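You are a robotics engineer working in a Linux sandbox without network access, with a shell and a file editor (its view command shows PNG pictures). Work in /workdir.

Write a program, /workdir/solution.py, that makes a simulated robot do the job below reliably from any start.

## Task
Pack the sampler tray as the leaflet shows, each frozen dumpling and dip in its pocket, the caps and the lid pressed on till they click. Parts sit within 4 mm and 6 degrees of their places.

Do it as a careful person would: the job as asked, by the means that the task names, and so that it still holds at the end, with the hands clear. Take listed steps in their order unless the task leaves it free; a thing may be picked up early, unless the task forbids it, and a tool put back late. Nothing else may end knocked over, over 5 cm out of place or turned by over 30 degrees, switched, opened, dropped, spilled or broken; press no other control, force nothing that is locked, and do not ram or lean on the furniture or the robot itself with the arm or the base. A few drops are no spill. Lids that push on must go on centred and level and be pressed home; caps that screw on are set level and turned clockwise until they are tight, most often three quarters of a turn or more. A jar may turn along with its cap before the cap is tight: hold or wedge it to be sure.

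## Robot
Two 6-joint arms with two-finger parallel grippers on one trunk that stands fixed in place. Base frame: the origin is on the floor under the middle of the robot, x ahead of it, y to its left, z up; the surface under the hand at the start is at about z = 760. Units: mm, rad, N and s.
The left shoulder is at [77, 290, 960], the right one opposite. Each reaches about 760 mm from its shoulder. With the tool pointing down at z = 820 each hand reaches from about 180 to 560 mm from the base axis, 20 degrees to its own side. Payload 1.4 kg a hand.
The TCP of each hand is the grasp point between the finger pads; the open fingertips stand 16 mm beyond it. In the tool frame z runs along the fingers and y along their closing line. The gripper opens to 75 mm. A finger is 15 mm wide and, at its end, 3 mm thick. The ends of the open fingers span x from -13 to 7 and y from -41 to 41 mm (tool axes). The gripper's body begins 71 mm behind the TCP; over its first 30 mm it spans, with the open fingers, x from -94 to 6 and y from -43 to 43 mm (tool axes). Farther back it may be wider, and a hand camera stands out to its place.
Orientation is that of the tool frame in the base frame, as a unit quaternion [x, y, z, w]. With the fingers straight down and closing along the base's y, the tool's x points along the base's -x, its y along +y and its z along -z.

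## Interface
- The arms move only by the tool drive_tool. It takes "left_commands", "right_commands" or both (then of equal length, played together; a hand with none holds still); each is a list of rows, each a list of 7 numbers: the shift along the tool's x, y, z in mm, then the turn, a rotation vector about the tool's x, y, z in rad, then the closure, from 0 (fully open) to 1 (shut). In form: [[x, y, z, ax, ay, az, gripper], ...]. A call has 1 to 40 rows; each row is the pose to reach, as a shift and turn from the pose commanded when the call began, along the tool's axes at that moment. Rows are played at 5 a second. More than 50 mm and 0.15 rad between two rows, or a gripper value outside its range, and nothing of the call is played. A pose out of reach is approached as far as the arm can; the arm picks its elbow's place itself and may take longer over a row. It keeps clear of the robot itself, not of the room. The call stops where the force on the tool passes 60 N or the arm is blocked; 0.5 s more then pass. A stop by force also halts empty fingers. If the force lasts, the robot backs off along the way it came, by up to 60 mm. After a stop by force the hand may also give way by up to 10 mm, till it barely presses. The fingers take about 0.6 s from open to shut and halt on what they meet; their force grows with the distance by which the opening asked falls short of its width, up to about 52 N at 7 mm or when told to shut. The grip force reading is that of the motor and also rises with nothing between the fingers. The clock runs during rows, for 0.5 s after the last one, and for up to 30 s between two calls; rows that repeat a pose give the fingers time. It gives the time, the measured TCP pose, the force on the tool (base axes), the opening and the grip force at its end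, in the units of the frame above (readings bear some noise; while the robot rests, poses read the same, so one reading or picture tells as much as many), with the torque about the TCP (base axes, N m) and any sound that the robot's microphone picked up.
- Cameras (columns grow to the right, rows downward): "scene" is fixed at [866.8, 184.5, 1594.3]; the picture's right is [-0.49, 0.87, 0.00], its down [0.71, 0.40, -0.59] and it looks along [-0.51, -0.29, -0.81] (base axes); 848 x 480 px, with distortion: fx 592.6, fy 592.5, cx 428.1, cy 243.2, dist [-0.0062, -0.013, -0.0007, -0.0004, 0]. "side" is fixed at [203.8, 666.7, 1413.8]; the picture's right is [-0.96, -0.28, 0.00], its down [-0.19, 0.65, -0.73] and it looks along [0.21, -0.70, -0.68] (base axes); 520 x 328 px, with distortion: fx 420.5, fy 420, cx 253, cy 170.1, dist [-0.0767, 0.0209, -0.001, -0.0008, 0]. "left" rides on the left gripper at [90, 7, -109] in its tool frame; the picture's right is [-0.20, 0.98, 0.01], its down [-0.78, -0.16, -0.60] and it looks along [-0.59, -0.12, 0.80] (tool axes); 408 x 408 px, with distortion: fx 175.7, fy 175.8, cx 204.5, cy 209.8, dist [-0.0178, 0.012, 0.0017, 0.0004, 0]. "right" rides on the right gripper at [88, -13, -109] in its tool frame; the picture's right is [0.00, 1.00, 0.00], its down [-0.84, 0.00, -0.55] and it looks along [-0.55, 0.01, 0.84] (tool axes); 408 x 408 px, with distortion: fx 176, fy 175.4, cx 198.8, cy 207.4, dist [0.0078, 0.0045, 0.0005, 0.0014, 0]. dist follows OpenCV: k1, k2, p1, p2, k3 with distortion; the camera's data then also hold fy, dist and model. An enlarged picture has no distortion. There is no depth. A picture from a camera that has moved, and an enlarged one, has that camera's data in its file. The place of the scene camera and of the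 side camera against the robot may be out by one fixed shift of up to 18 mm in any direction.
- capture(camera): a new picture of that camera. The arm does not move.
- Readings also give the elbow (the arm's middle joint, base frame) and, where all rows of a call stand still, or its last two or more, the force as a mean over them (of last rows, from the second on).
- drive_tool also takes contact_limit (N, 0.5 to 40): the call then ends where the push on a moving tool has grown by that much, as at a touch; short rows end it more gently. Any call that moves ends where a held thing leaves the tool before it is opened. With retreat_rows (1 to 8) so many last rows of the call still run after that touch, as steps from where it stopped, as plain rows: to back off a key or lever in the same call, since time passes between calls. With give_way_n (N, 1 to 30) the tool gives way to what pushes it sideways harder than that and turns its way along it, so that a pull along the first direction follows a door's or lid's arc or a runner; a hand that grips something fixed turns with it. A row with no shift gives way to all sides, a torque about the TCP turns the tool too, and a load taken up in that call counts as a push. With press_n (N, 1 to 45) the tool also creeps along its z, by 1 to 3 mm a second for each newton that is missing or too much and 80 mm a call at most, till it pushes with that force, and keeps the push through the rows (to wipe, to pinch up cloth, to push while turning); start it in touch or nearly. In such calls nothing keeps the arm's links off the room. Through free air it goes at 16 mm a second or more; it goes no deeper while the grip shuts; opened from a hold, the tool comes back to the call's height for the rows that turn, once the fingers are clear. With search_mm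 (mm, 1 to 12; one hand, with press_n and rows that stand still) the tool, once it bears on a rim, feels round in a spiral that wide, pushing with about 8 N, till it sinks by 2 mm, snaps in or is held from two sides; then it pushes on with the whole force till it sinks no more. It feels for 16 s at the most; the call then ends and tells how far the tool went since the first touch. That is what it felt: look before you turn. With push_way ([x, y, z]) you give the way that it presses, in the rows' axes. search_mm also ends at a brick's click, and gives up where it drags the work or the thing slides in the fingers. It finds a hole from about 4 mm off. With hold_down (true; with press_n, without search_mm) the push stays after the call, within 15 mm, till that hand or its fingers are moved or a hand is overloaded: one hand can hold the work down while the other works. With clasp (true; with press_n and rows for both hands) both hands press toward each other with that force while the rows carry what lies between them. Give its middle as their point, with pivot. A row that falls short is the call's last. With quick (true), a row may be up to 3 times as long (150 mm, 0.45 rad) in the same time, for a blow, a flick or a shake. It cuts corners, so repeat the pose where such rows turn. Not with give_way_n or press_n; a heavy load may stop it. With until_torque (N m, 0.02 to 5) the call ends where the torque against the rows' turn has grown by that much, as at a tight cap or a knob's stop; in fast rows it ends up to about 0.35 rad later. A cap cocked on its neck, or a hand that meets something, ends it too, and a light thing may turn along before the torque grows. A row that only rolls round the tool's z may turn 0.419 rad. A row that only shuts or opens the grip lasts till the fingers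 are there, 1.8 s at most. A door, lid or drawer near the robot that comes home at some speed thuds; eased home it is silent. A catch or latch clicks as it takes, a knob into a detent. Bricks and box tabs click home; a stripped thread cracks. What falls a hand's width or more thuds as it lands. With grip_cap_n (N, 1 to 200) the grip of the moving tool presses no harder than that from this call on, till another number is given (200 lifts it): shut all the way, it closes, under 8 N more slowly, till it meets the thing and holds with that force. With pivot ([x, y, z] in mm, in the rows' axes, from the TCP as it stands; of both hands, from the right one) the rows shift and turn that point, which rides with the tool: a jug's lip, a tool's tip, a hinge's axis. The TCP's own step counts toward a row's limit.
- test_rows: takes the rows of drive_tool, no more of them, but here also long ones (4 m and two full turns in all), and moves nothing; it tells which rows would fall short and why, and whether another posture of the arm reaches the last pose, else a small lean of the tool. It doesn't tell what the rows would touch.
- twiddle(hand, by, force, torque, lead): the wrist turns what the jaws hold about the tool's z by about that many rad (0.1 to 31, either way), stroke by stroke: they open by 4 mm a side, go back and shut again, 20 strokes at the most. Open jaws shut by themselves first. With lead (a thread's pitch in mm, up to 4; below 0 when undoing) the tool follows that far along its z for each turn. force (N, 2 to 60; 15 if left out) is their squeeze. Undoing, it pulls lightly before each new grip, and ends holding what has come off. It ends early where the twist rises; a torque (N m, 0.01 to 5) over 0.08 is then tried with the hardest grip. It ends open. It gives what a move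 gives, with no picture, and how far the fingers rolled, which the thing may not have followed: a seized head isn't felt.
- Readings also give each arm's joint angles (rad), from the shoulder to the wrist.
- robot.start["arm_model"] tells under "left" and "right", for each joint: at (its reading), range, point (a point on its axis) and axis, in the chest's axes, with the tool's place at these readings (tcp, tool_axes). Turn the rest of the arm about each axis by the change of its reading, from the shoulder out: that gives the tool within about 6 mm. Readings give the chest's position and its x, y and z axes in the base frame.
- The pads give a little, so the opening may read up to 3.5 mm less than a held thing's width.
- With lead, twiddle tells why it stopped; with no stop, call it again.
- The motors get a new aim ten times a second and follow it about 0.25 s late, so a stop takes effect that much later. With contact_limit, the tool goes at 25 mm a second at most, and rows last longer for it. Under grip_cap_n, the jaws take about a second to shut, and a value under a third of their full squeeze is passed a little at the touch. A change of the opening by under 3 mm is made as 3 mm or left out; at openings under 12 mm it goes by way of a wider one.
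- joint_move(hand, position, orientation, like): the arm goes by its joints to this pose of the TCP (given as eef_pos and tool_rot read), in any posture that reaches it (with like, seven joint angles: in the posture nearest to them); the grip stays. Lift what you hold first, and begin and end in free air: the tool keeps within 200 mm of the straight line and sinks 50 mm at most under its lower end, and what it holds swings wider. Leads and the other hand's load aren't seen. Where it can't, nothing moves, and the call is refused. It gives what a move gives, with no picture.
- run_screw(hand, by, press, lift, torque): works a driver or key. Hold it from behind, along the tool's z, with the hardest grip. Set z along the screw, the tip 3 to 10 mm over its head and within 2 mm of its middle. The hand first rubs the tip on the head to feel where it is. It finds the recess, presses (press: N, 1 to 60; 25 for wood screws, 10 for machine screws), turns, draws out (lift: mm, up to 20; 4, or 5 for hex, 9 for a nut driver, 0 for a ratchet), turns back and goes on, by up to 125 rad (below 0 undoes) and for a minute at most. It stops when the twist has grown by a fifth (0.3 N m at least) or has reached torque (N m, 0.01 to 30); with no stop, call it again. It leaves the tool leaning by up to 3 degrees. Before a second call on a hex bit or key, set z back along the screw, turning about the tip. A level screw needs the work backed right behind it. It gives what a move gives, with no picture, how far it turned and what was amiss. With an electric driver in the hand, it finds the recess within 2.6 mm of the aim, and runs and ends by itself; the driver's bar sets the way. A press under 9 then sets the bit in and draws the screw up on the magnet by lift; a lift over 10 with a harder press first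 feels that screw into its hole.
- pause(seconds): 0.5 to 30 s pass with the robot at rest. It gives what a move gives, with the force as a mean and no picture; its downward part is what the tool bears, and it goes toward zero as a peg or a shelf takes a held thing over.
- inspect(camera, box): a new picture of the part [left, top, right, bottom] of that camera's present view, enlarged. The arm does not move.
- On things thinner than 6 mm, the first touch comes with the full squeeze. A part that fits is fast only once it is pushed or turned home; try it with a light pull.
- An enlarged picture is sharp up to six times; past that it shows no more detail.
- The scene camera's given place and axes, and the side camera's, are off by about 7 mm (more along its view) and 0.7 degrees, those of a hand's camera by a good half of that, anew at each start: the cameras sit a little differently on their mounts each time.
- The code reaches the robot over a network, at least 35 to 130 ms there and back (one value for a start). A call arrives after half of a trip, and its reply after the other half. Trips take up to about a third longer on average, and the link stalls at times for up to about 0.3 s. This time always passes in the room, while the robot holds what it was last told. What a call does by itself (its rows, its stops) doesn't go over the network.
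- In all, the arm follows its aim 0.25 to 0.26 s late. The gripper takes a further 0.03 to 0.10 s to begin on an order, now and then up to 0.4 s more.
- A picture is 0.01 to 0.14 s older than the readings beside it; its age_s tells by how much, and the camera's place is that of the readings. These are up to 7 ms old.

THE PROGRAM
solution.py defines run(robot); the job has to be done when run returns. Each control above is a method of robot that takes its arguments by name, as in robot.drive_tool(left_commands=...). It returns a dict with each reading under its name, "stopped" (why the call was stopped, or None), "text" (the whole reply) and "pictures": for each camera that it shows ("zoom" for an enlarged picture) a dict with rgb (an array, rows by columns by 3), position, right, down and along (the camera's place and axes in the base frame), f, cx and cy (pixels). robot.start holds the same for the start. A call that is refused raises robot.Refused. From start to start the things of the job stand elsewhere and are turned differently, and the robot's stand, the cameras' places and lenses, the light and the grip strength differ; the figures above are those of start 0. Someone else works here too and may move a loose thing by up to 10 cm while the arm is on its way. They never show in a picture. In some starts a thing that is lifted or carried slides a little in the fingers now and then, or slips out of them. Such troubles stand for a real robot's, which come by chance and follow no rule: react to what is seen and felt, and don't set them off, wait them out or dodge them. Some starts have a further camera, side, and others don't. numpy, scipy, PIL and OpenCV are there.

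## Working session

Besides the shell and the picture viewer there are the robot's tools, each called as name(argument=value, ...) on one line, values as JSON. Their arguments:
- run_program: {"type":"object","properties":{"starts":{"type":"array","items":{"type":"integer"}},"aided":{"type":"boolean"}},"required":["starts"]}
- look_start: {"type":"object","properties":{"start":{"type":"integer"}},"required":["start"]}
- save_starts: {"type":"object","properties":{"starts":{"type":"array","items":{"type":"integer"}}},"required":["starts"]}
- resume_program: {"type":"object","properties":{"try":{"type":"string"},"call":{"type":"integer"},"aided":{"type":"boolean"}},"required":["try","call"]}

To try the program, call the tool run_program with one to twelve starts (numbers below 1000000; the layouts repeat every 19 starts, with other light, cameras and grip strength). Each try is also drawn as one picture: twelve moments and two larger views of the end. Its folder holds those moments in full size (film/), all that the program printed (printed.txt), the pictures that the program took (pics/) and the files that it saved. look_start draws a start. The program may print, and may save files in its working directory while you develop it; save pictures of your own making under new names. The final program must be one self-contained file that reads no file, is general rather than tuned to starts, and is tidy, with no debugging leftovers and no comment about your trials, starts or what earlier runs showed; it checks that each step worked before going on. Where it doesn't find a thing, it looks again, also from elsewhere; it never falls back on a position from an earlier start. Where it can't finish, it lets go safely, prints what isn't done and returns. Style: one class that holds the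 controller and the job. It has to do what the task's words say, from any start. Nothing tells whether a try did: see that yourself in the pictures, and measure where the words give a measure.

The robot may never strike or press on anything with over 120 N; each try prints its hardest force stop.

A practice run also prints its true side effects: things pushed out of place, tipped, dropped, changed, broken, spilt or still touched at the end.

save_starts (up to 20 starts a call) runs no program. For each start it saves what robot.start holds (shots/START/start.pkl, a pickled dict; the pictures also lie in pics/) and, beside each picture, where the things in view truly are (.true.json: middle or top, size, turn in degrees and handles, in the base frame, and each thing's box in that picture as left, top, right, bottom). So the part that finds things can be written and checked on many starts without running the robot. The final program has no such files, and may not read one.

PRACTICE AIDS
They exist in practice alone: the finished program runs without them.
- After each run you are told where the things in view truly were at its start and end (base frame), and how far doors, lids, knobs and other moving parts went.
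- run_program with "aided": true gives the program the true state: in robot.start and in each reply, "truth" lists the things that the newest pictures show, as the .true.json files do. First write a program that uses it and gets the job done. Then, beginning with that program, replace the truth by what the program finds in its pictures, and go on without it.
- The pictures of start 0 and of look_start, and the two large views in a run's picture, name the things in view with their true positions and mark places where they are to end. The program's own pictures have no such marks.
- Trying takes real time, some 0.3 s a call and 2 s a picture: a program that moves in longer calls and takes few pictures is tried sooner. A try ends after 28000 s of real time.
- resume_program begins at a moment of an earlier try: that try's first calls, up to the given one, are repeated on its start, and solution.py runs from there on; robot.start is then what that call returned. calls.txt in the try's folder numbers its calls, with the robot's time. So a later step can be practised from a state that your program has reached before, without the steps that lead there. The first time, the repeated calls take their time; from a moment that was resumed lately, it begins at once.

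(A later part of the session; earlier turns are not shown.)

```bash
cd /workdir && cat src/a_head.py src/b_shapes.py
```

```text
"""Pack the dumpling sampler tray as its leaflet shows.

The arms' readings are some degrees off, so the program first calibrates both arms and their
cameras against the edges of the sampler tray. Every part is then found by its outline, looked
at again just before it is gripped, measured in the hand, set down and checked where it lies.
Units are mm, rad, N and s; poses are 4 x 4 matrices.
"""
from itertools import product
from types import SimpleNamespace

import cv2
import numpy as np
from numpy.lib.stride_tricks import sliding_window_view
from scipy.linalg import block_diag
from scipy.spatial import Delaunay
from scipy.spatial.transform import Rotation

DEG = np.pi / 180
SIDE = {"left": 1.0, "right": -1.0}
OTHER = {"left": "right", "right": "left"}
JOINT_MIN = np.array([-1.4, -1.46, 0.55, -1.47, 0.6, -1.99])
JOINT_MAX = np.array([1.4, 1.99, 2.9, 1.47, 2.55, 1.99])
JOINT_STIFFNESS = np.array([80, 80, 80, 10, 10, 10]) * 1000.0
DEAD_BAND = np.array([0.25, 0.78, 0.65, 0.52, 0.52, 0.42]) * DEG
JOINT_JERK = np.array([0.04, 0.06, 0.12, 0.06, 0.06, 0.06]) * DEG
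FINGERS_DOWN = np.diag([-1.0, 1.0, -1.0, 1.0])
WRIST_TO_TCP = np.array([-43.96, 0.0, -166.3])
LINK_MASSES = [(1, (0, 0, 132), 1.4), (2, (130, 0, 50), 1.0), (3, (0, 0, -50), 0.45),
               (4, (0, 0, -10), 0.4), (5, (0, 0, -80), 0.6)]

# The calibration state: the tray's x, y, top z, yaw and scale, then for each arm six joint
# offsets, sags and backlashes, the step of its camera on the bracket and the shift of its shoulder.
ARM_STATE = {"left": slice(5, 32), "right": slice(32, 59)}

# The sampler tray at scale 1, from the middle of its top; +x is the end with the round pockets.
LONG_POCKETS = [(x, y) for y in (43.9, 0.0, -43.9) for x in (-85.05, -23.58, 37.89)]
ROUND_POCKETS = [(93.55, 31.2), (93.55, -31.2)]
POCKET_DEPTH, LEDGE_DEPTH, TRAY_HEIGHT = 6.5, 7.3, 11.7
CAP_SEAT, LID_SEAT = 15.0, -6.0
STEEL_FLOOR = 4.0
TILE = 130
SURE, LIKELY = 0.7, 0.5

# The leaflet's layout, leftward and upward from the foot of its panel FROM ABOVE: three dark figures and its border,
# the icons of the four steps that fill the tray, the two pots as seen from their icon, and the panel's middle.
LEAFLET_LEAN = 30 * DEG
LEAFLET_FIGURES = [[(54.2, 76.0), (54.2, 11.2), (-54.2, 11.2), (-54.2, 76.0)],
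                   [(169.8, 74.0), (180.6, 28.0), (85.4, 12.0), (74.2, 58.8)],
                   [(291.8, 232.8), (303.0, 191.2), (217.8, 176.4), (207.0, 218.8)],
                   [(327.4, 284.8), (-71.0, 284.8), (-71.0, 0.0), (327.4, 0.0)]]
STEP_ICONS = np.array([(74.0, 247.8), (-53.0, 247.8), (201.4, 163.8), (74.0, 163.8)])
DRAWN_POTS = np.array([(51.4, -28.6), (55.4, -46.2)])
PLAN_MIDDLE, PLAN_SCALE = np.array([0.0, 43.6]), np.array([-0.436, 0.44])

# Hue (degrees) and saturation of the things' colours.
COLOURS = {"white": (40, 0.06), "green": (93, 0.4), "purple": (285, 0.3),
           "red": (6, 0.8), "yellow": (48, 0.7), "teal": (178, 0.5)}


def shift(x=0.0, y=0.0, z=0.0):
    """A pure translation; arrays give a stack of poses."""
    place = np.stack(np.broadcast_arrays(x, y, z), -1)
    pose = np.tile(np.eye(4), place.shape[:-1] + (1, 1))
    pose[..., :3, 3] = place
    return pose


def turn(axis, angle):
    """A pure rotation about axis 0, 1 or 2; an array gives a stack of poses."""
    i, j = (axis + 1) % 3, (axis + 2) % 3
    pose = np.zeros(np.shape(angle) + (4, 4))
    pose[..., axis, axis] = pose[..., 3, 3] = 1
    pose[..., i, i] = pose[..., j, j] = np.cos(angle)
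    pose[..., j, i] = np.sin(angle)
    pose[..., i, j] = -pose[..., j, i]
    return pose


def nudge(step):
    """The pose for a step: a shift and a rotation vector."""
    pose = shift(*step[:3])
    pose[:3, :3] = cv2.Rodrigues(np.array(step[3:], float))[0]
    return pose


def step_between(start, end):
    """The step, in the axes of start, that leads from one pose to another."""
    move = np.linalg.solve(start, end)
    return np.r_[move[:3, 3], Rotation.from_matrix(move[:3, :3]).as_rotvec()]


def carry(pose, points):
    """Points given in a pose's frame, in the outer frame; a stack of poses gives a stack of point sets."""
    return np.asarray(points, float) @ np.swapaxes(pose[..., :3, :3], -1, -2) + (pose[:3, 3] if pose.ndim == 2 else pose[:, None, :3, 3])


def heading(pose):
    return np.arctan2(pose[1, 0], pose[0, 0])


def unit(vectors):
    return vectors / (np.linalg.norm(vectors, axis=-1, keepdims=True) + 1e-9)


def slopes(function, at, size=1e-5):
    """The Jacobian of a vector function by differences."""
    base = function(at)
    return np.array([function(at + size * e) - base for e in np.eye(len(at))]).T / size


def link_poses(hand, q):
    """The frames of the six links and, last, of the tool."""
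    side = SIDE[hand]
    frames = [shift(60, 300 * side, 960) @ turn(2, -side * q[0])]
    for link in (shift(20) @ turn(1, q[1]),
                 shift(z=264) @ turn(1, q[2] - np.pi / 2),
                 shift(245, 0, 60) @ turn(1, q[3] - np.pi / 2),
                 shift(z=-74.04) @ turn(0, side * (q[4] - np.pi / 2)),
                 turn(2, side * q[5]),
                 shift(*WRIST_TO_TCP) @ FINGERS_DOWN):
        frames.append(frames[-1] @ link)
    return frames


def joints_for(hand, tool):
    """Joint angles for a tool pose or a stack of them; NaN where the arm is too short."""
    side = SIDE[hand]
    palm = tool @ FINGERS_DOWN
    wrist = tool[..., :3, 3] - palm[..., :3, :3] @ WRIST_TO_TCP - (60, 300 * side, 960)
    swing = np.arctan2(wrist[..., 1], wrist[..., 0])
    local = turn(2, -swing) @ palm
    pitch = np.arctan2(local[..., 0, 2], local[..., 2, 2])
    lean = np.arcsin(np.clip(-local[..., 1, 2], -1, 1))
    roll = np.arctan2(local[..., 1, 0], local[..., 1, 1])
    out = np.hypot(wrist[..., 0], wrist[..., 1]) - 20 + 74.04 * np.sin(pitch)
    up = wrist[..., 2] + 74.04 * np.cos(pitch)
    fore = np.hypot(245, 60)
    cosine = (out ** 2 + up ** 2 - 264 ** 2 - fore ** 2) / (2 * 264 * fore)
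    bend = np.arccos(np.where(np.abs(cosine) <= 1, cosine, np.nan))
    lift = np.arctan2(out, up) - np.arctan2(fore * np.sin(bend), 264 + fore * cosine)
    elbow = bend + np.arctan2(60, 245)
    return np.stack([-side * swing, lift, elbow, pitch - lift - elbow + np.pi,
                     np.pi / 2 + side * lean, side * roll], -1)


def joint_axes(hand, frames):
    side = SIDE[hand]
    return np.array([sign * frame[:3, axis] for frame, axis, sign
                     in zip(frames, (2, 1, 1, 1, 0, 2), (-side, 1, 1, 1, side, side))])


def arm_jacobian(hand, q):
    """How the tool steps, in its own axes, for a turn of each joint."""
    *frames, tool = link_poses(hand, q)
    axes = joint_axes(hand, frames)
    levers = tool[:3, 3] - np.array(frames)[:, :3, 3]
    return np.c_[np.cross(axes, levers) @ tool[:3, :3], axes @ tool[:3, :3]].T


def weight_torques(hand, q):
    """The torques (N m) that the arm's own weight puts on its joints."""
    frames = link_poses(hand, q)[:6]
    axes, torques = joint_axes(hand, frames), np.zeros(6)
    for link, middle, mass in LINK_MASSES:
        levers = carry(frames[link], middle) - np.array(frames)[:, :3, 3]
        about = (np.cross(levers, (0, 0, -9.81e-3 * mass)) * axes).sum(1)
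        torques[:link + 1] += about[:link + 1]
    return torques


def hand_pose(place, yaw, pitch=0.0, lean=0.0):
    """A tool pose whose camera looks along yaw; pitch tips the fingers that way."""
    return shift(*place) @ turn(2, yaw) @ turn(0, lean) @ turn(1, -pitch) @ FINGERS_DOWN


def rounded_box(half_x, half_y, radius, spacing):
    """Points on a rounded rectangle at z = 0, with their outward normals."""
    points, normals = [], []
    arc = int(np.ceil(radius * np.pi / 2 / spacing))
    inner = np.array([half_x - radius, half_y - radius, 0])
    for angle in (np.arange(4 * arc) + 0.5) * np.pi / 2 / max(arc, 1):
        normals.append(np.array([np.cos(angle), np.sin(angle), 0]))
        points.append(np.sign(normals[-1]) * inner + radius * normals[-1])
    for axis, sign in product((0, 1), (1, -1)):
        count = int(2 * inner[1 - axis] / spacing + 0.5)
        for along in (2 * np.arange(count) + 1) / max(count, 1) - 1:
            normals.append(sign * np.eye(3)[axis])
            points.append(normals[-1] * (inner + radius) + along * inner * np.eye(3)[1 - axis])
    return np.array(points), np.array(normals)


def corners(xs, ys, zs):
    return np.array(list(product(xs, ys, zs)), float)


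def project(view, points):
    """Pixels of base-frame points in a view."""
    local = (np.asarray(points, float) - view.eye[:3, 3]) @ view.eye[:3, :3]
    return view.f * local[..., :2] / np.maximum(local[..., 2:], 1) + view.centre


def cast(view, pixels, height):
    """Where the rays through pixels meet a level plane."""
    flat = (pixels - view.centre) / view.f
    rays = np.c_[flat, np.ones(len(flat))] @ view.eye[:3, :3].T
    return view.eye[:3, 3] + rays * (height - view.eye[2, 3]) / np.minimum(rays[:, 2:], -0.01)


def sample(image, pixels):
    """Interpolated image values at an array of pixels; zero outside."""
    grid = pixels.astype(np.float32).reshape(len(pixels), -1, 2)
    return cv2.remap(image, grid, None, cv2.INTER_LINEAR).reshape(pixels.shape[:-1] + image.shape[2:])


def blur(image, size):
    return cv2.GaussianBlur(image, (0, 0), size)


def either_way(vectors):
    """Plane vectors extended so that their dot product is also high when they point opposite ways."""
    x, y = np.moveaxis(vectors, -1, 0)
    return np.stack([PW * x, PW * y, x * x - y * y, 2 * x * y], -1)
import os
SH,MM,EPS,PW=[float(os.environ.get(k,v)) for k,v in dict(SH=6,MM=3,EPS=.015,PW=.6).items()]


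def tray_edges():
    """Points and tangents of the tray's edges, their walls' normals and the view they need."""
    edges = []

    def add(ring, middle, z, wall, darker, slant=0.12):
        points, normals = ring
        edges.append(np.c_[points + (*middle, z), darker * np.cross((0, 0, 1), normals),
                           wall * normals, np.full(len(points), slant)])

    for ring, middles in ((rounded_box(27.7, 14.85, 8.85, 7), LONG_POCKETS),
                          (rounded_box(17.55, 17.55, 17.55, 5), ROUND_POCKETS)):
        for middle in middles:
            add(ring, middle, 0, -1, -1)
            add(ring, middle, -POCKET_DEPTH, -1, 1)
    top, foot = rounded_box(121.1, 70.3, 0, 8), rounded_box(125.5, 74.8, 0, 8)
    add(top, (0, 0), 0, 1, 1)
    add(top, (0, 0), 0, -1, -1, 0.8)
    add(top, (0, 0), -LEDGE_DEPTH, 1, -1)
    add(foot, (0, 0), -LEDGE_DEPTH, 1, 1)
    add(foot, (0, 0), -TRAY_HEIGHT, 1, -1)
    return np.split(np.vstack(edges), (3, 6, 9), axis=1)


def hand_blocks(gap):
    """Convex blocks that make up the gripper, in the tool frame; the fingertips come first."""
    def section(side, back, front, thick, z):
        return corners((back, front), side * (gap / 2 + np.array([0, thick])), [z])

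    tip, middle, root = (-5, 5, 3, 16), (-16, 6, 8, -20), (-65, 6, 26, -71)
    blocks = [np.r_[section(side, *low), section(side, *high)]
              for low, high in ((tip, middle), (middle, root)) for side in (1, -1)]
    return blocks + [corners((-94, 8), (-65, 65), (-67, -101))]


def hand_points(gap):
    """Points all over the fingers, and over the rest of the hand with its camera and its wrist."""
    blocks = hand_blocks(gap) + [corners((68, 105), (-28, 28), (-88, -128)), corners((-140, -10), (-35, 35), (-135, -200))]
    filled = [np.unique(((block + block[:, None]) / 2).reshape(-1, 3), axis=0) for block in blocks]
    return np.vstack(filled[:2]), np.vstack(filled[2:])


def silhouette(cloud, eye, count=60):
    """Points and tangents along the outline of a convex cloud, as seen from a place."""
    rays = cloud - eye
    ahead = unit(rays.mean(0))
    across = unit(np.cross(ahead, np.eye(3)[np.argmin(np.abs(ahead))]))
    flat = rays @ np.c_[across, np.cross(ahead, across)] / (rays @ ahead)[:, None]
    hull = cv2.convexHull(flat.astype(np.float32), clockwise=True, returnPoints=False).ravel()
    hull = np.r_[hull, hull[0]]
    run = np.r_[0, np.cumsum(np.linalg.norm(np.diff(flat[hull], axis=0), axis=1))]
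    at = np.interp((np.arange(count) + 0.5) * run[-1] / count, run, np.arange(len(hull)))
    start, end = cloud[hull[at.astype(int)]], cloud[hull[at.astype(int) + 1]]
    return start + (at % 1)[:, None] * (end - start), end - start


def lathe(rings, squareness=2.0):
    """A cloud of level ovals, each given as height, half length and half width."""
    circle = np.c_[np.cos(np.arange(40) * 9 * DEG), np.sin(np.arange(40) * 9 * DEG)]
    oval = np.sign(circle) * np.abs(circle) ** (2 / squareness)
    return np.vstack([np.c_[oval * halves, np.full(40, z)] for z, *halves in rings])


def dumpling_cloud():
    levels = np.sin(np.linspace(0, 1.45, 8))
    belly = [(14.7 * (1 - u), *np.array([26.0, 13.8]) * (1 - u ** 2.6) ** (1 / 2.6)) for u in levels]
    crest = [(14.7 + 16.5 * u, 26.0 * (1 - u * u) ** 0.5, 13.8 * (1 - u * u) ** 1.35) for u in levels[1:]]
    return lathe(belly + crest, 1.83)


def on_leaflet(spots):
    """Spots on the leaning sheet as points in the leaflet's level frame."""
    return carry(turn(1, LEAFLET_LEAN), np.c_[np.zeros(len(spots)), spots])


def leaflet_outline(figures):
    """An outline that runs round figures on the leaflet."""
    points, tangents = [], []
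    for ends in map(on_leaflet, figures):
        for start, end in zip(ends, np.roll(ends, -1, 0)):
            for point in np.linspace(start, end, int(1.5 * np.linalg.norm(end - start) ** 0.5))[1:-1]:
                points.append(point)
                tangents.append(start - end)
    return lambda eye: (np.array(points), np.array(tangents))


def part_kind(size, **traits):
    """A kind of part, with points round its foot and round its top."""
    ring = rounded_box(*size[:2], size[1] if size[1] < 30 else 1, max(size[1] / 2, 12))[0]
    return SimpleNamespace(size=size, body=np.r_[ring, ring + (0, 0, size[2])], **traits)


TRAY_EDGES = tray_edges()

# For each kind of part at scale 1, from the middle of its foot: the cloud whose outline shows, half its length and
# width and its height, the turns that leave it the same, the height at which it is gripped, the lowest height of a
# fingertip, its width there for each turn of the hand, the squeeze that it gets and how far it sinks into its seat.
DUMPLING = part_kind(name="dumpling", cloud=dumpling_cloud(), size=(26.3, 13.6, 30.3), turns=2,
                           waist=14.7, low=9.5, widths={0: 27.0}, squeeze=6, sink=6.5)
POT = part_kind(name="pot", cloud=lathe([(0, 14), (1.4, 16.7), (20, 16.7), (26, 15.3), (27.3, 14)]),
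                      size=(16.7, 16.7, 27.3), turns=18, waist=17.0, low=11.0, widths={0: 33.2}, squeeze=12, sink=6.5)
CAP = part_kind(name="cap", cloud=lathe([(9.6, 18.7)]), size=(18.7, 18.7, 10.3), turns=18,
                      waist=7.0, low=2.5, widths={0: 37.2}, squeeze=10, sink=7.0)
LID = part_kind(name="lid", cloud=(corners((-26.8, 26.8), (-5.5, 5.5), (43, 60.4))[:, None]
                                         + 2 * unit(corners(*[(-1, 0, 1)] * 3))).reshape(-1, 3),
                      size=(124.6, 74.0, 62.4), turns=2, waist=54.0, low=45.5, widths={0: 15.2, 90: 57.5}, squeeze=30,
                      sink=7.3)
```

```bash
cd /workdir && cat src/c_sight.py
```

```text
class Packer:
    """The controller and the job."""

    def __init__(self, robot):
        self.robot = robot
        self.random = np.random.default_rng(0)
        self.lenses = {name: self.as_view(picture) for name, picture in robot.start["pictures"].items()}
        self.arms = {hand: SimpleNamespace(q=None, way=np.zeros(6), closure=0.0, load=None) for hand in SIDE}
        self.take_readings(robot.start)
        for hand, arm in self.arms.items():
            arm.aim, arm.lags = link_poses(hand, arm.q)[-1], np.array([-DEAD_BAND, DEAD_BAND])
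            arm.mount = np.linalg.solve(arm.aim, self.lenses[hand].eye)
        self.state = np.r_[500, -120, 772, 0, 1, np.zeros(54)]
        joints = np.array([0.8, 0.8, 0.8, 3.5, 2, 4] + [0.01, 0.08, 0.15, 0.6, 0.6, 0.01] + [0.12] * 6) * DEG
        errors = np.diag(np.r_[joints, [3.5] * 3, [0.4 * DEG] * 3, 2, 4, 2])
        errors[24:, 3] = 14, 0, -2.7  # the TCP is read far better than the wrist's pitch
        self.spread = block_diag(np.diag([300, 300, 12, 3, 0.03]) ** 2, errors @ errors.T, errors @ errors.T)
        self.prior, self.sightings = (self.state, self.spread), []
        self.things, self.slots, self.leaflet, self.busy = [], [], shift(5000), "left"
        self.steel, self.worktop, self.last_seen = None, None, self.state[:3]

    def take_readings(self, reply):
        """Note where the arms are; the finely read TCP sharpens the coarsely read joints."""
        self.reply = reply
        weights = np.array([10, 10, 10, 1000, 1000, 1000])
        for hand, arm in self.arms.items():
            q = np.delete(reply[hand + "_joint angles"], 2)
            read = nudge(np.r_[reply[hand + "_eef_pos"], Rotation.from_quat(reply[hand + "_tool_rot"]).as_rotvec()])
            miss = step_between(link_poses(hand, q)[-1], read) * weights
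            rates = arm_jacobian(hand, q) * weights[:, None]
            q = q + np.linalg.solve(rates.T @ rates + 2500 ** 2 * np.eye(6), rates.T @ miss)
            if arm.q is not None:
                arm.way = np.clip(arm.way + (q - arm.q) / 0.0025, -1, 1)
            arm.q, arm.gap = q, reply[hand + "_finger_gap"]
            if arm.load:
                arm.load.pose = self.true_tool(hand) @ arm.hold

    # Calibration

    def true_tool(self, hand, q=None, way=None, state=None, torques=None):
        """Where the tool really is at these joint readings (by default, at the present ones)."""
        if q is None:
            q, way = self.arms[hand].q, self.arms[hand].way
        errors = (self.state if state is None else state)[ARM_STATE[hand]]
        torques = weight_torques(hand, q) if torques is None else torques
        return shift(*errors[24:]) @ link_poses(hand, q + errors[:6] + errors[6:12] * torques + errors[12:18] * way)[-1]

    def true_mount(self, hand, state):
        return self.arms[hand].mount @ nudge(state[ARM_STATE[hand]][18:24])

    def tray_pose(self, state=None):
        state = self.state if state is None else state
        return shift(*state[:3]) @ turn(2, state[3])

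    @property
    def scale(self):
        return self.state[4]

    @property
    def table(self):
        return self.state[2] - TRAY_HEIGHT * self.scale

    def tray_miss(self, view, seen, scale):
        """The step from the tray as seen in a view's axes to the tray as calibrated, and its Jacobian."""
        torques = weight_torques(view.hand, view.q)

        def miss(state):
            eye = self.true_tool(view.hand, view.q, view.way, state, torques) @ self.true_mount(view.hand, state)
            expected = np.linalg.solve(eye, self.tray_pose(state))
            expected[:3, 3] *= scale / state[4]
            return step_between(seen, expected)

        used = np.eye(len(self.state))[np.r_[0:5, ARM_STATE[view.hand]]]
        return miss(self.state), slopes(lambda step: miss(self.state + step @ used), np.zeros(len(used))) @ used

    @staticmethod
    def wobble(rates):
        """The spread of a sighting that no calibration explains."""
        arm = np.r_[np.array([0.04, 0.04, 0.05, 0.1, 0.1, 0.1]) * DEG, np.zeros(12), [0.2] * 3, np.zeros(6)]
        return rates * np.r_[np.zeros(5), arm, arm] ** 2 @ rates.T

    def calibrate(self):
        """Fit the state to the sightings of the tray."""
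        mean, spread = self.prior
        for _ in range(5):
            stiffness = np.linalg.inv(spread)
            pull = stiffness @ (self.state - mean)
            for sighting in self.sightings:
                miss, rates = self.tray_miss(sighting, sighting.seen, sighting.scale)
                soften = rates.T @ np.linalg.inv(np.eye(6) + sighting.fit.stiffness @ self.wobble(rates))
                stiffness += soften @ sighting.fit.stiffness @ rates
                pull += soften @ (sighting.fit.stiffness @ miss + sighting.fit.pull)
            self.spread = np.linalg.inv(stiffness)
            self.state = self.state - self.spread @ pull
            if pull @ self.spread @ pull < 1:
                break

    def loosen_tray(self, distance):
        """Keep what is calibrated, but allow that the tray has since moved by about this much."""
        self.spread = self.spread + np.diag(np.r_[1, 1, 0, 0.006, np.zeros(55)] * distance) ** 2
        self.prior, self.sightings = (self.state, self.spread), []

    # Pictures

    @staticmethod
    def as_view(picture):
        eye = shift(*picture["position"])
        eye[:3, :3] = Rotation.from_matrix(np.c_[picture["right"], picture["down"], picture["along"]]).as_matrix()
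        return SimpleNamespace(rgb=blur(np.float32(picture["rgb"]), 0.7), eye=eye, f=picture["f"], hand=None,
                               centre=np.array([picture["cx"], picture["cy"]]), guides={})

    def lens(self, camera):
        """The whole field of a camera from where it is now."""
        lens = self.lenses[camera]
        if camera in SIDE:
            lens.eye = self.true_tool(camera) @ self.true_mount(camera, self.state)
        return lens

    def look(self, camera, points, margin=8):
        """An enlarged picture of the part of a camera's field that holds these points."""
        lens = self.lens(camera)
        size = np.array(lens.rgb.shape[1::-1])
        limit = size * (1, 0.7 if camera in SIDE else 1)
        pixels = project(lens, points)
        low = np.clip(pixels.min(0) - margin, 0, limit - 70)
        high = np.clip(pixels.max(0) + margin, low + 70, limit)
        reply = self.robot.inspect(camera=camera, box=[int(edge) for edge in (*low, *high)])
        return self.develop(camera, reply["pictures"]["zoom"])

    def develop(self, camera, picture):
        view = self.as_view(picture)
        view.clear = np.ones(view.rgb.shape[:2], np.float32)
        view.tints = self.tints(view.rgb, self.neutral(view.rgb, self.neutral(self.lenses[camera].rgb)))
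        if camera in SIDE:
            arm = self.arms[camera]
            view.hand, view.q, view.way, view.eye = camera, arm.q, arm.way, self.lens(camera).eye
            view = self.without(view, [carry(self.true_tool(camera), block) for block in hand_blocks(arm.gap)])
        return view

    @staticmethod
    def without(view, clouds):
        """The view with everything behind these convex clouds blanked."""
        clear = view.clear.copy()
        for cloud in clouds:
            hull = cv2.convexHull(np.int32(np.clip(project(view, cloud), -9000, 9000)))
            cv2.fillConvexPoly(clear, hull, 0)
            cv2.polylines(clear, [hull], True, 0, int(2 + view.f / 70))
        return SimpleNamespace(**{**vars(view), "clear": clear})

    @staticmethod
    def tints(rgb, neutral):
        """Colours as points in a plane: the direction is the hue, the length the saturation."""
        balanced = rgb / np.float32(neutral)
        return balanced @ np.float32([[1, 0], [-0.5, 0.866], [-0.5, -0.866]]) / (balanced.mean(-1, keepdims=True) + 8)

    def neutral(self, rgb, guess=None):
        """The colour that grey has in a picture."""
        colours = rgb[::4, ::4].reshape(-1, 3)
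        usable = (colours.min(1) > 30) & (colours.max(1) < 245)
        if guess is not None:
            usable &= np.linalg.norm(self.tints(colours, guess), axis=1) < 0.22
        colours = np.r_[colours[usable], [np.ones(3) if guess is None else guess]]
        return np.median(colours / colours.mean(1, keepdims=True), axis=0)

    @staticmethod
    def guide(view, colour):
        """A picture of how much each pixel is of a colour; it falls across a thing's outline."""
        if colour not in view.guides:
            bright = np.log(view.rgb.mean(2) + 8)
            if colour == "grey":
                guide = bright
            else:
                hue, strength = COLOURS[colour]
                along, across = np.moveaxis(view.tints @ np.float32(turn(2, hue * DEG)[:2, :2]), -1, 0)
                if colour == "white":
                    guide = 4 * np.clip(along, -0.1, 0.12) + 0.7 * bright - 3 * np.clip(np.hypot(along, across) - 0.2, 0, 0.3)
                else:
                    guide = 1.5 * np.tanh(np.maximum(along - np.abs(across), 0) / strength)
            view.guides[colour] = guide
        return view.guides[colour]

    # Finding outlines

    def tray_outline(self, eye):
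        points, tangents, walls, slants = TRAY_EDGES
        rays = eye - points * self.scale
        seen = (rays * walls).sum(1) > slants[:, 0] * rays[:, 2]
        return points[seen] * self.scale, tangents[seen]

    def filling_outline(self, eye):
        """The outlines of the packed dumplings and caps, which show through the lid better than the tray does."""
        outlines = [silhouette(carry(slot.lies, slot.kind.cloud * self.scale), eye, 24) for slot in self.slots
                    if slot.lies is not None and slot.kind.name in ("dumpling", "cap")]
        return tuple(np.hstack(outlines))

    def tray_points(self):
        return carry(self.tray_pose(), corners(np.linspace(-125, 125, 7), np.linspace(-75, 75, 5), [0]) * self.scale)

    def tray_silhouette(self, eye):
        points, tangents = silhouette(corners((-125, 125), (-74, 74), (-3, -TRAY_HEIGHT)) * self.scale, eye)
        return points, -tangents

    @staticmethod
    def draw(view, outline, pose):
        """An outline's points, their pixels, and the directions in which the guide should fall there."""
        local = np.linalg.solve(view.eye, pose)
        eye = -local[:3, 3] @ local[:3, :3]
        points, tangents = outline(eye)
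        normals = unit(np.cross(points - eye, tangents) @ local[:2, :3].T)
        return points, project(view, carry(pose, points)), normals

    def hunt(self, view, colour, outline, poses, height, span, grain):
        """Slide the outlines of nearby poses over the table; returns (score, pose) of the best places."""
        drawn = []
        for pose in poses:
            _, pixels, normals = self.draw(view, outline, pose)
            spots = cast(view, np.r_[project(view, [pose[:3, 3]]), pixels], height)[:, :2]
            along = cast(view, pixels + normals[:, ::-1] * (1, -1), height)[:, :2] - spots[1:]
            drawn.append((np.int32(np.round((spots[1:] - spots[0]) / grain)), unit(along[:, ::-1] * (1, -1))))
        steps, radius = int(span / grain), min(max(np.abs(spots).max() for spots, _ in drawn), 100)
        ticks = np.arange(-steps - radius, steps + radius + 1) * grain
        middle = cast(view, project(view, [poses[0][:3, 3]]), height)[0]
        grid = project(view, middle + np.stack(np.broadcast_arrays(ticks[:, None], ticks, 0), -1))
        detail = 0.4 * grain * view.f / np.linalg.norm(middle - view.eye[:3, 3])
        fall = -np.stack(np.gradient(sample(blur(self.guide(view, colour), detail), grid)), -1)
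        fall *= cv2.erode(np.float32(sample(view.clear, grid) > 0.99), np.ones((3, 3)))[..., None]
        fall = fall / (np.linalg.norm(fall, axis=2, keepdims=True) + (EPS if colour == "white" else 0.05))
        if colour == "white":
            fall, drawn = either_way(fall), [(spots, either_way(normals)) for spots, normals in drawn]
        fall = blur(fall, 0.7)
        windows = sliding_window_view(fall, (2 * steps + 1,) * 2, axis=(0, 1))
        scores = np.array([np.tensordot(np.float32(normals), windows[tuple(np.clip(spots + radius, 0, 2 * radius).T)], 2)
                           / len(spots) for spots, normals in drawn])
        best, found = scores.max(0), []
        for i, j in np.argwhere((best == cv2.dilate(best, np.ones((9, 9)))) & (best > 0.02)):
            pose = poses[scores[:, i, j].argmax()].copy()
            pose[:3, 3] = cast(view, grid[None, i + radius, j + radius], pose[2, 3])[0]
            found.append((best[i, j], pose))
        return found

    @staticmethod
    def pick_apart(found, distance, count):
        """The poses of the best finds that lie at least this far from each other."""
        kept = []
        for _, pose in sorted(found, key=lambda find: -find[0]):
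            if all(np.linalg.norm(pose[:2, 3] - other[:2, 3]) >= distance for other in kept):
                kept.append(pose)
        return kept[:count]

    def trace(self, view, colour, pixels, normals, reach):
        """The likeliest edge within reach along each normal, and how distinct it is (0 to 1)."""
        def fall(values, width):
            return (np.roll(values, width, 1) - np.roll(values, -width, 1))[:, 6:-6]

        offsets = np.arange(-int(2 * reach) - 7, int(2 * reach) + 8) / 2
        lines = pixels[:, None] + offsets[:, None] * normals[:, None]
        lines = lines[:, :, None] + np.array([[-1.5], [0], [1.5]]) * (normals[:, ::-1] * (1, -1))[:, None, None]
        rgb = sample(view.rgb, lines).mean(2)
        change = np.linalg.norm(fall(rgb, 1), axis=2)
        merit = np.clip(fall(sample(self.guide(view, colour), lines).mean(2), 2), 0, 0.45)
        if colour != "grey":
            near, far = fall(np.log(rgb + 8), 2), fall(np.log(rgb + 8), 6)
            sharp = np.clip(SH * (unit(near) * (near - far / 3)).sum(2), 0, 0.2)
            merit = sharp * (1 + MM * merit)
        before, after = np.roll(change, 1, 1), np.roll(change, -1, 1)
        merit *= (change > before) & (change >= after) & (sample(view.clear, lines).min(2)[:, 6:-6] > 0.99)
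        merit *= np.exp(-0.5 * (offsets[6:-6] / reach) ** 2) * (np.abs(offsets[6:-6]) <= reach)
        best = np.arange(len(pixels)), merit.argmax(1)
        bend = np.maximum(2 * change[best] - before[best] - after[best], 1e-6)
        offset = offsets[6:-6][best[1]] + 0.25 * np.clip((after[best] - before[best]) / bend, -1, 1)
        return pixels + offset[:, None] * normals, np.clip(merit[best] / 0.14, 0, 1) ** 2

    def align(self, view, colour, outline, start, spread, slack):
        """Move a pose, within its spread, till its outline lies on edges no more than slack mm away."""
        step, spring = np.zeros(6), np.linalg.inv(spread)
        fit = SimpleNamespace(pose=start, support=0.0, shown=0.0, surprise=0.0)
        zoom = view.f / np.linalg.norm(start[:3, 3] - view.eye[:3, 3])
        for reach in np.geomspace(max(3, slack * zoom), max(2.5, 1.4 * zoom), 6):
            points, pixels, normals = self.draw(view, outline, fit.pose)
            shown = sample(view.clear, pixels[:, None] + [[-3], [3]] * normals[:, None]).min(1) > 0.99
            if shown.sum() < 12:
                return fit
            points, normals = points[shown], normals[shown]
            edges, weights = self.trace(view, colour, pixels[shown], normals, reach)
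            for _ in range(5):
                fit.pose = start @ nudge(step)
                local = np.linalg.solve(view.eye, fit.pose)
                seen = carry(local, points)
                flat = seen[:, :2] / seen[:, 2:]
                miss = ((view.f * flat + view.centre - edges) * normals).sum(1)
                lever = view.f / seen[:, 2:] * np.c_[normals, -(normals * flat).sum(1)] @ local[:3, :3]
                rates = np.c_[lever, np.cross(points, lever)]
                trusted = rates.T * weights ** 2 / (1 + (5 * miss / reach) ** 2)
                fit.stiffness, fit.pull = trusted @ rates, trusted @ miss
                step = step - np.linalg.solve(fit.stiffness + spring, fit.pull + spring @ step)
        fit.support = np.mean((np.abs(miss) < reach / 2.5) & (weights > 0.3))
        fit.shown, fit.surprise = shown.mean(), np.sqrt(step @ spring @ step)
        return fit

    def scatter(self, pose, spread, count):
        """A pose and random ones around it."""
        steps = self.random.standard_normal((count, 6)) @ np.linalg.cholesky(spread).T
        return [pose] + [pose @ nudge(step * (0, 0, 1, 1, 1, 1)) for step in steps]

    def tray_spread(self, view):
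        """How far the tray may appear in a view from where the calibration expects it."""
        _, rates = self.tray_miss(view, np.linalg.solve(view.eye, self.tray_pose()), self.scale)
        return rates @ self.spread @ rates.T + self.wobble(rates)

    def search_tray(self, view):
        """Look for the tray anywhere in a view; on success the state holds its place."""
        spread = np.diag([15, 15, 15, 3 * DEG, 3 * DEG, 4 * DEG]) ** 2
        height, found, fits = self.state[2], [], []
        for x, y in product(range(340, 700, 120), range(-380, 240, 120)):
            poses = [pose for yaw in np.arange(0, 180, 6) * DEG
                     for pose in self.scatter(shift(x, y, height) @ turn(2, yaw), spread, 3)]
            if sample(view.clear, project(view, carry(poses[0], corners((-60, 60), (-60, 60), [0])))).any():
                found += self.hunt(view, "grey", self.tray_silhouette, poses, height, 66, 6)
        for rough, flip in product(self.pick_apart(found, 25, 4), (0, np.pi)):
            poses = self.scatter(rough @ turn(2, flip), spread, 100)
            for pose in self.pick_apart(self.hunt(view, "grey", self.tray_outline, poses, height, 25, 2.5), 5, 1):
                fits.append(self.align(view, "grey", self.tray_outline, pose, spread * 4, 6))
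        best = max(fits, key=lambda fit: fit.support * (fit.shown > 0.6), default=None)
        if best is None or best.support < 0.7 or best.shown < 0.6:
            return False
        self.state = np.r_[best.pose[:2, 3], height, heading(best.pose), self.state[4:]]
        self.loosen_tray(100)
        self.add_sighting(view, best)
        return True

    def sight_tray(self, view):
        """Fit the tray near its expected place and, if it shows well, calibrate on it."""
        expected, spread = self.tray_pose(), self.tray_spread(view)
        if any(part.kind is LID and np.linalg.norm(part.pose[:2, 3] - expected[:2, 3]) < 60 for part in self.everything()):
            outline, hiding = self.filling_outline, [part for part in self.everything() if part.kind is LID]
        else:
            outline, hiding = self.tray_outline, self.everything()
        clouds = [carry(part.pose, (part.kind.body if part.kind is CAP else part.kind.cloud) * self.scale) for part in hiding]
        view = self.without(view, clouds)
        fit = self.align(view, "grey", outline, expected, spread * 4, 5)
        if fit.support < 0.8:
            poses = self.scatter(expected, spread * 1.5, 150)
            span = np.clip(3 * np.sqrt(spread[0, 0] + spread[1, 1]), 15, 110)
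            for pose in self.pick_apart(self.hunt(view, "grey", outline, poses, self.state[2], span, 2.5), 5, 3):
                fit = max(fit, self.align(view, "grey", outline, pose, spread * 4, 6), key=lambda fit: fit.support)
        step = step_between(expected, fit.pose)
        fit.surprise = np.sqrt(step @ np.linalg.solve(spread, step))
        self.spy_fit("tray", view, outline, fit, expected)
        if fit.support < 0.6 or fit.shown < 0.12 or fit.surprise > 8:
            return False
        self.add_sighting(view, fit)
        return True

    def add_sighting(self, view, fit):
        seen = np.linalg.solve(view.eye, fit.pose)
        self.sightings.append(SimpleNamespace(hand=view.hand, q=view.q, way=view.way, seen=seen, scale=self.scale, fit=fit))
        self.calibrate()
        seen = seen.copy()
        seen[:3, 3] *= self.scale / self.sightings[-1].scale
        view.eye[:] = self.tray_pose() @ np.linalg.inv(seen)
```

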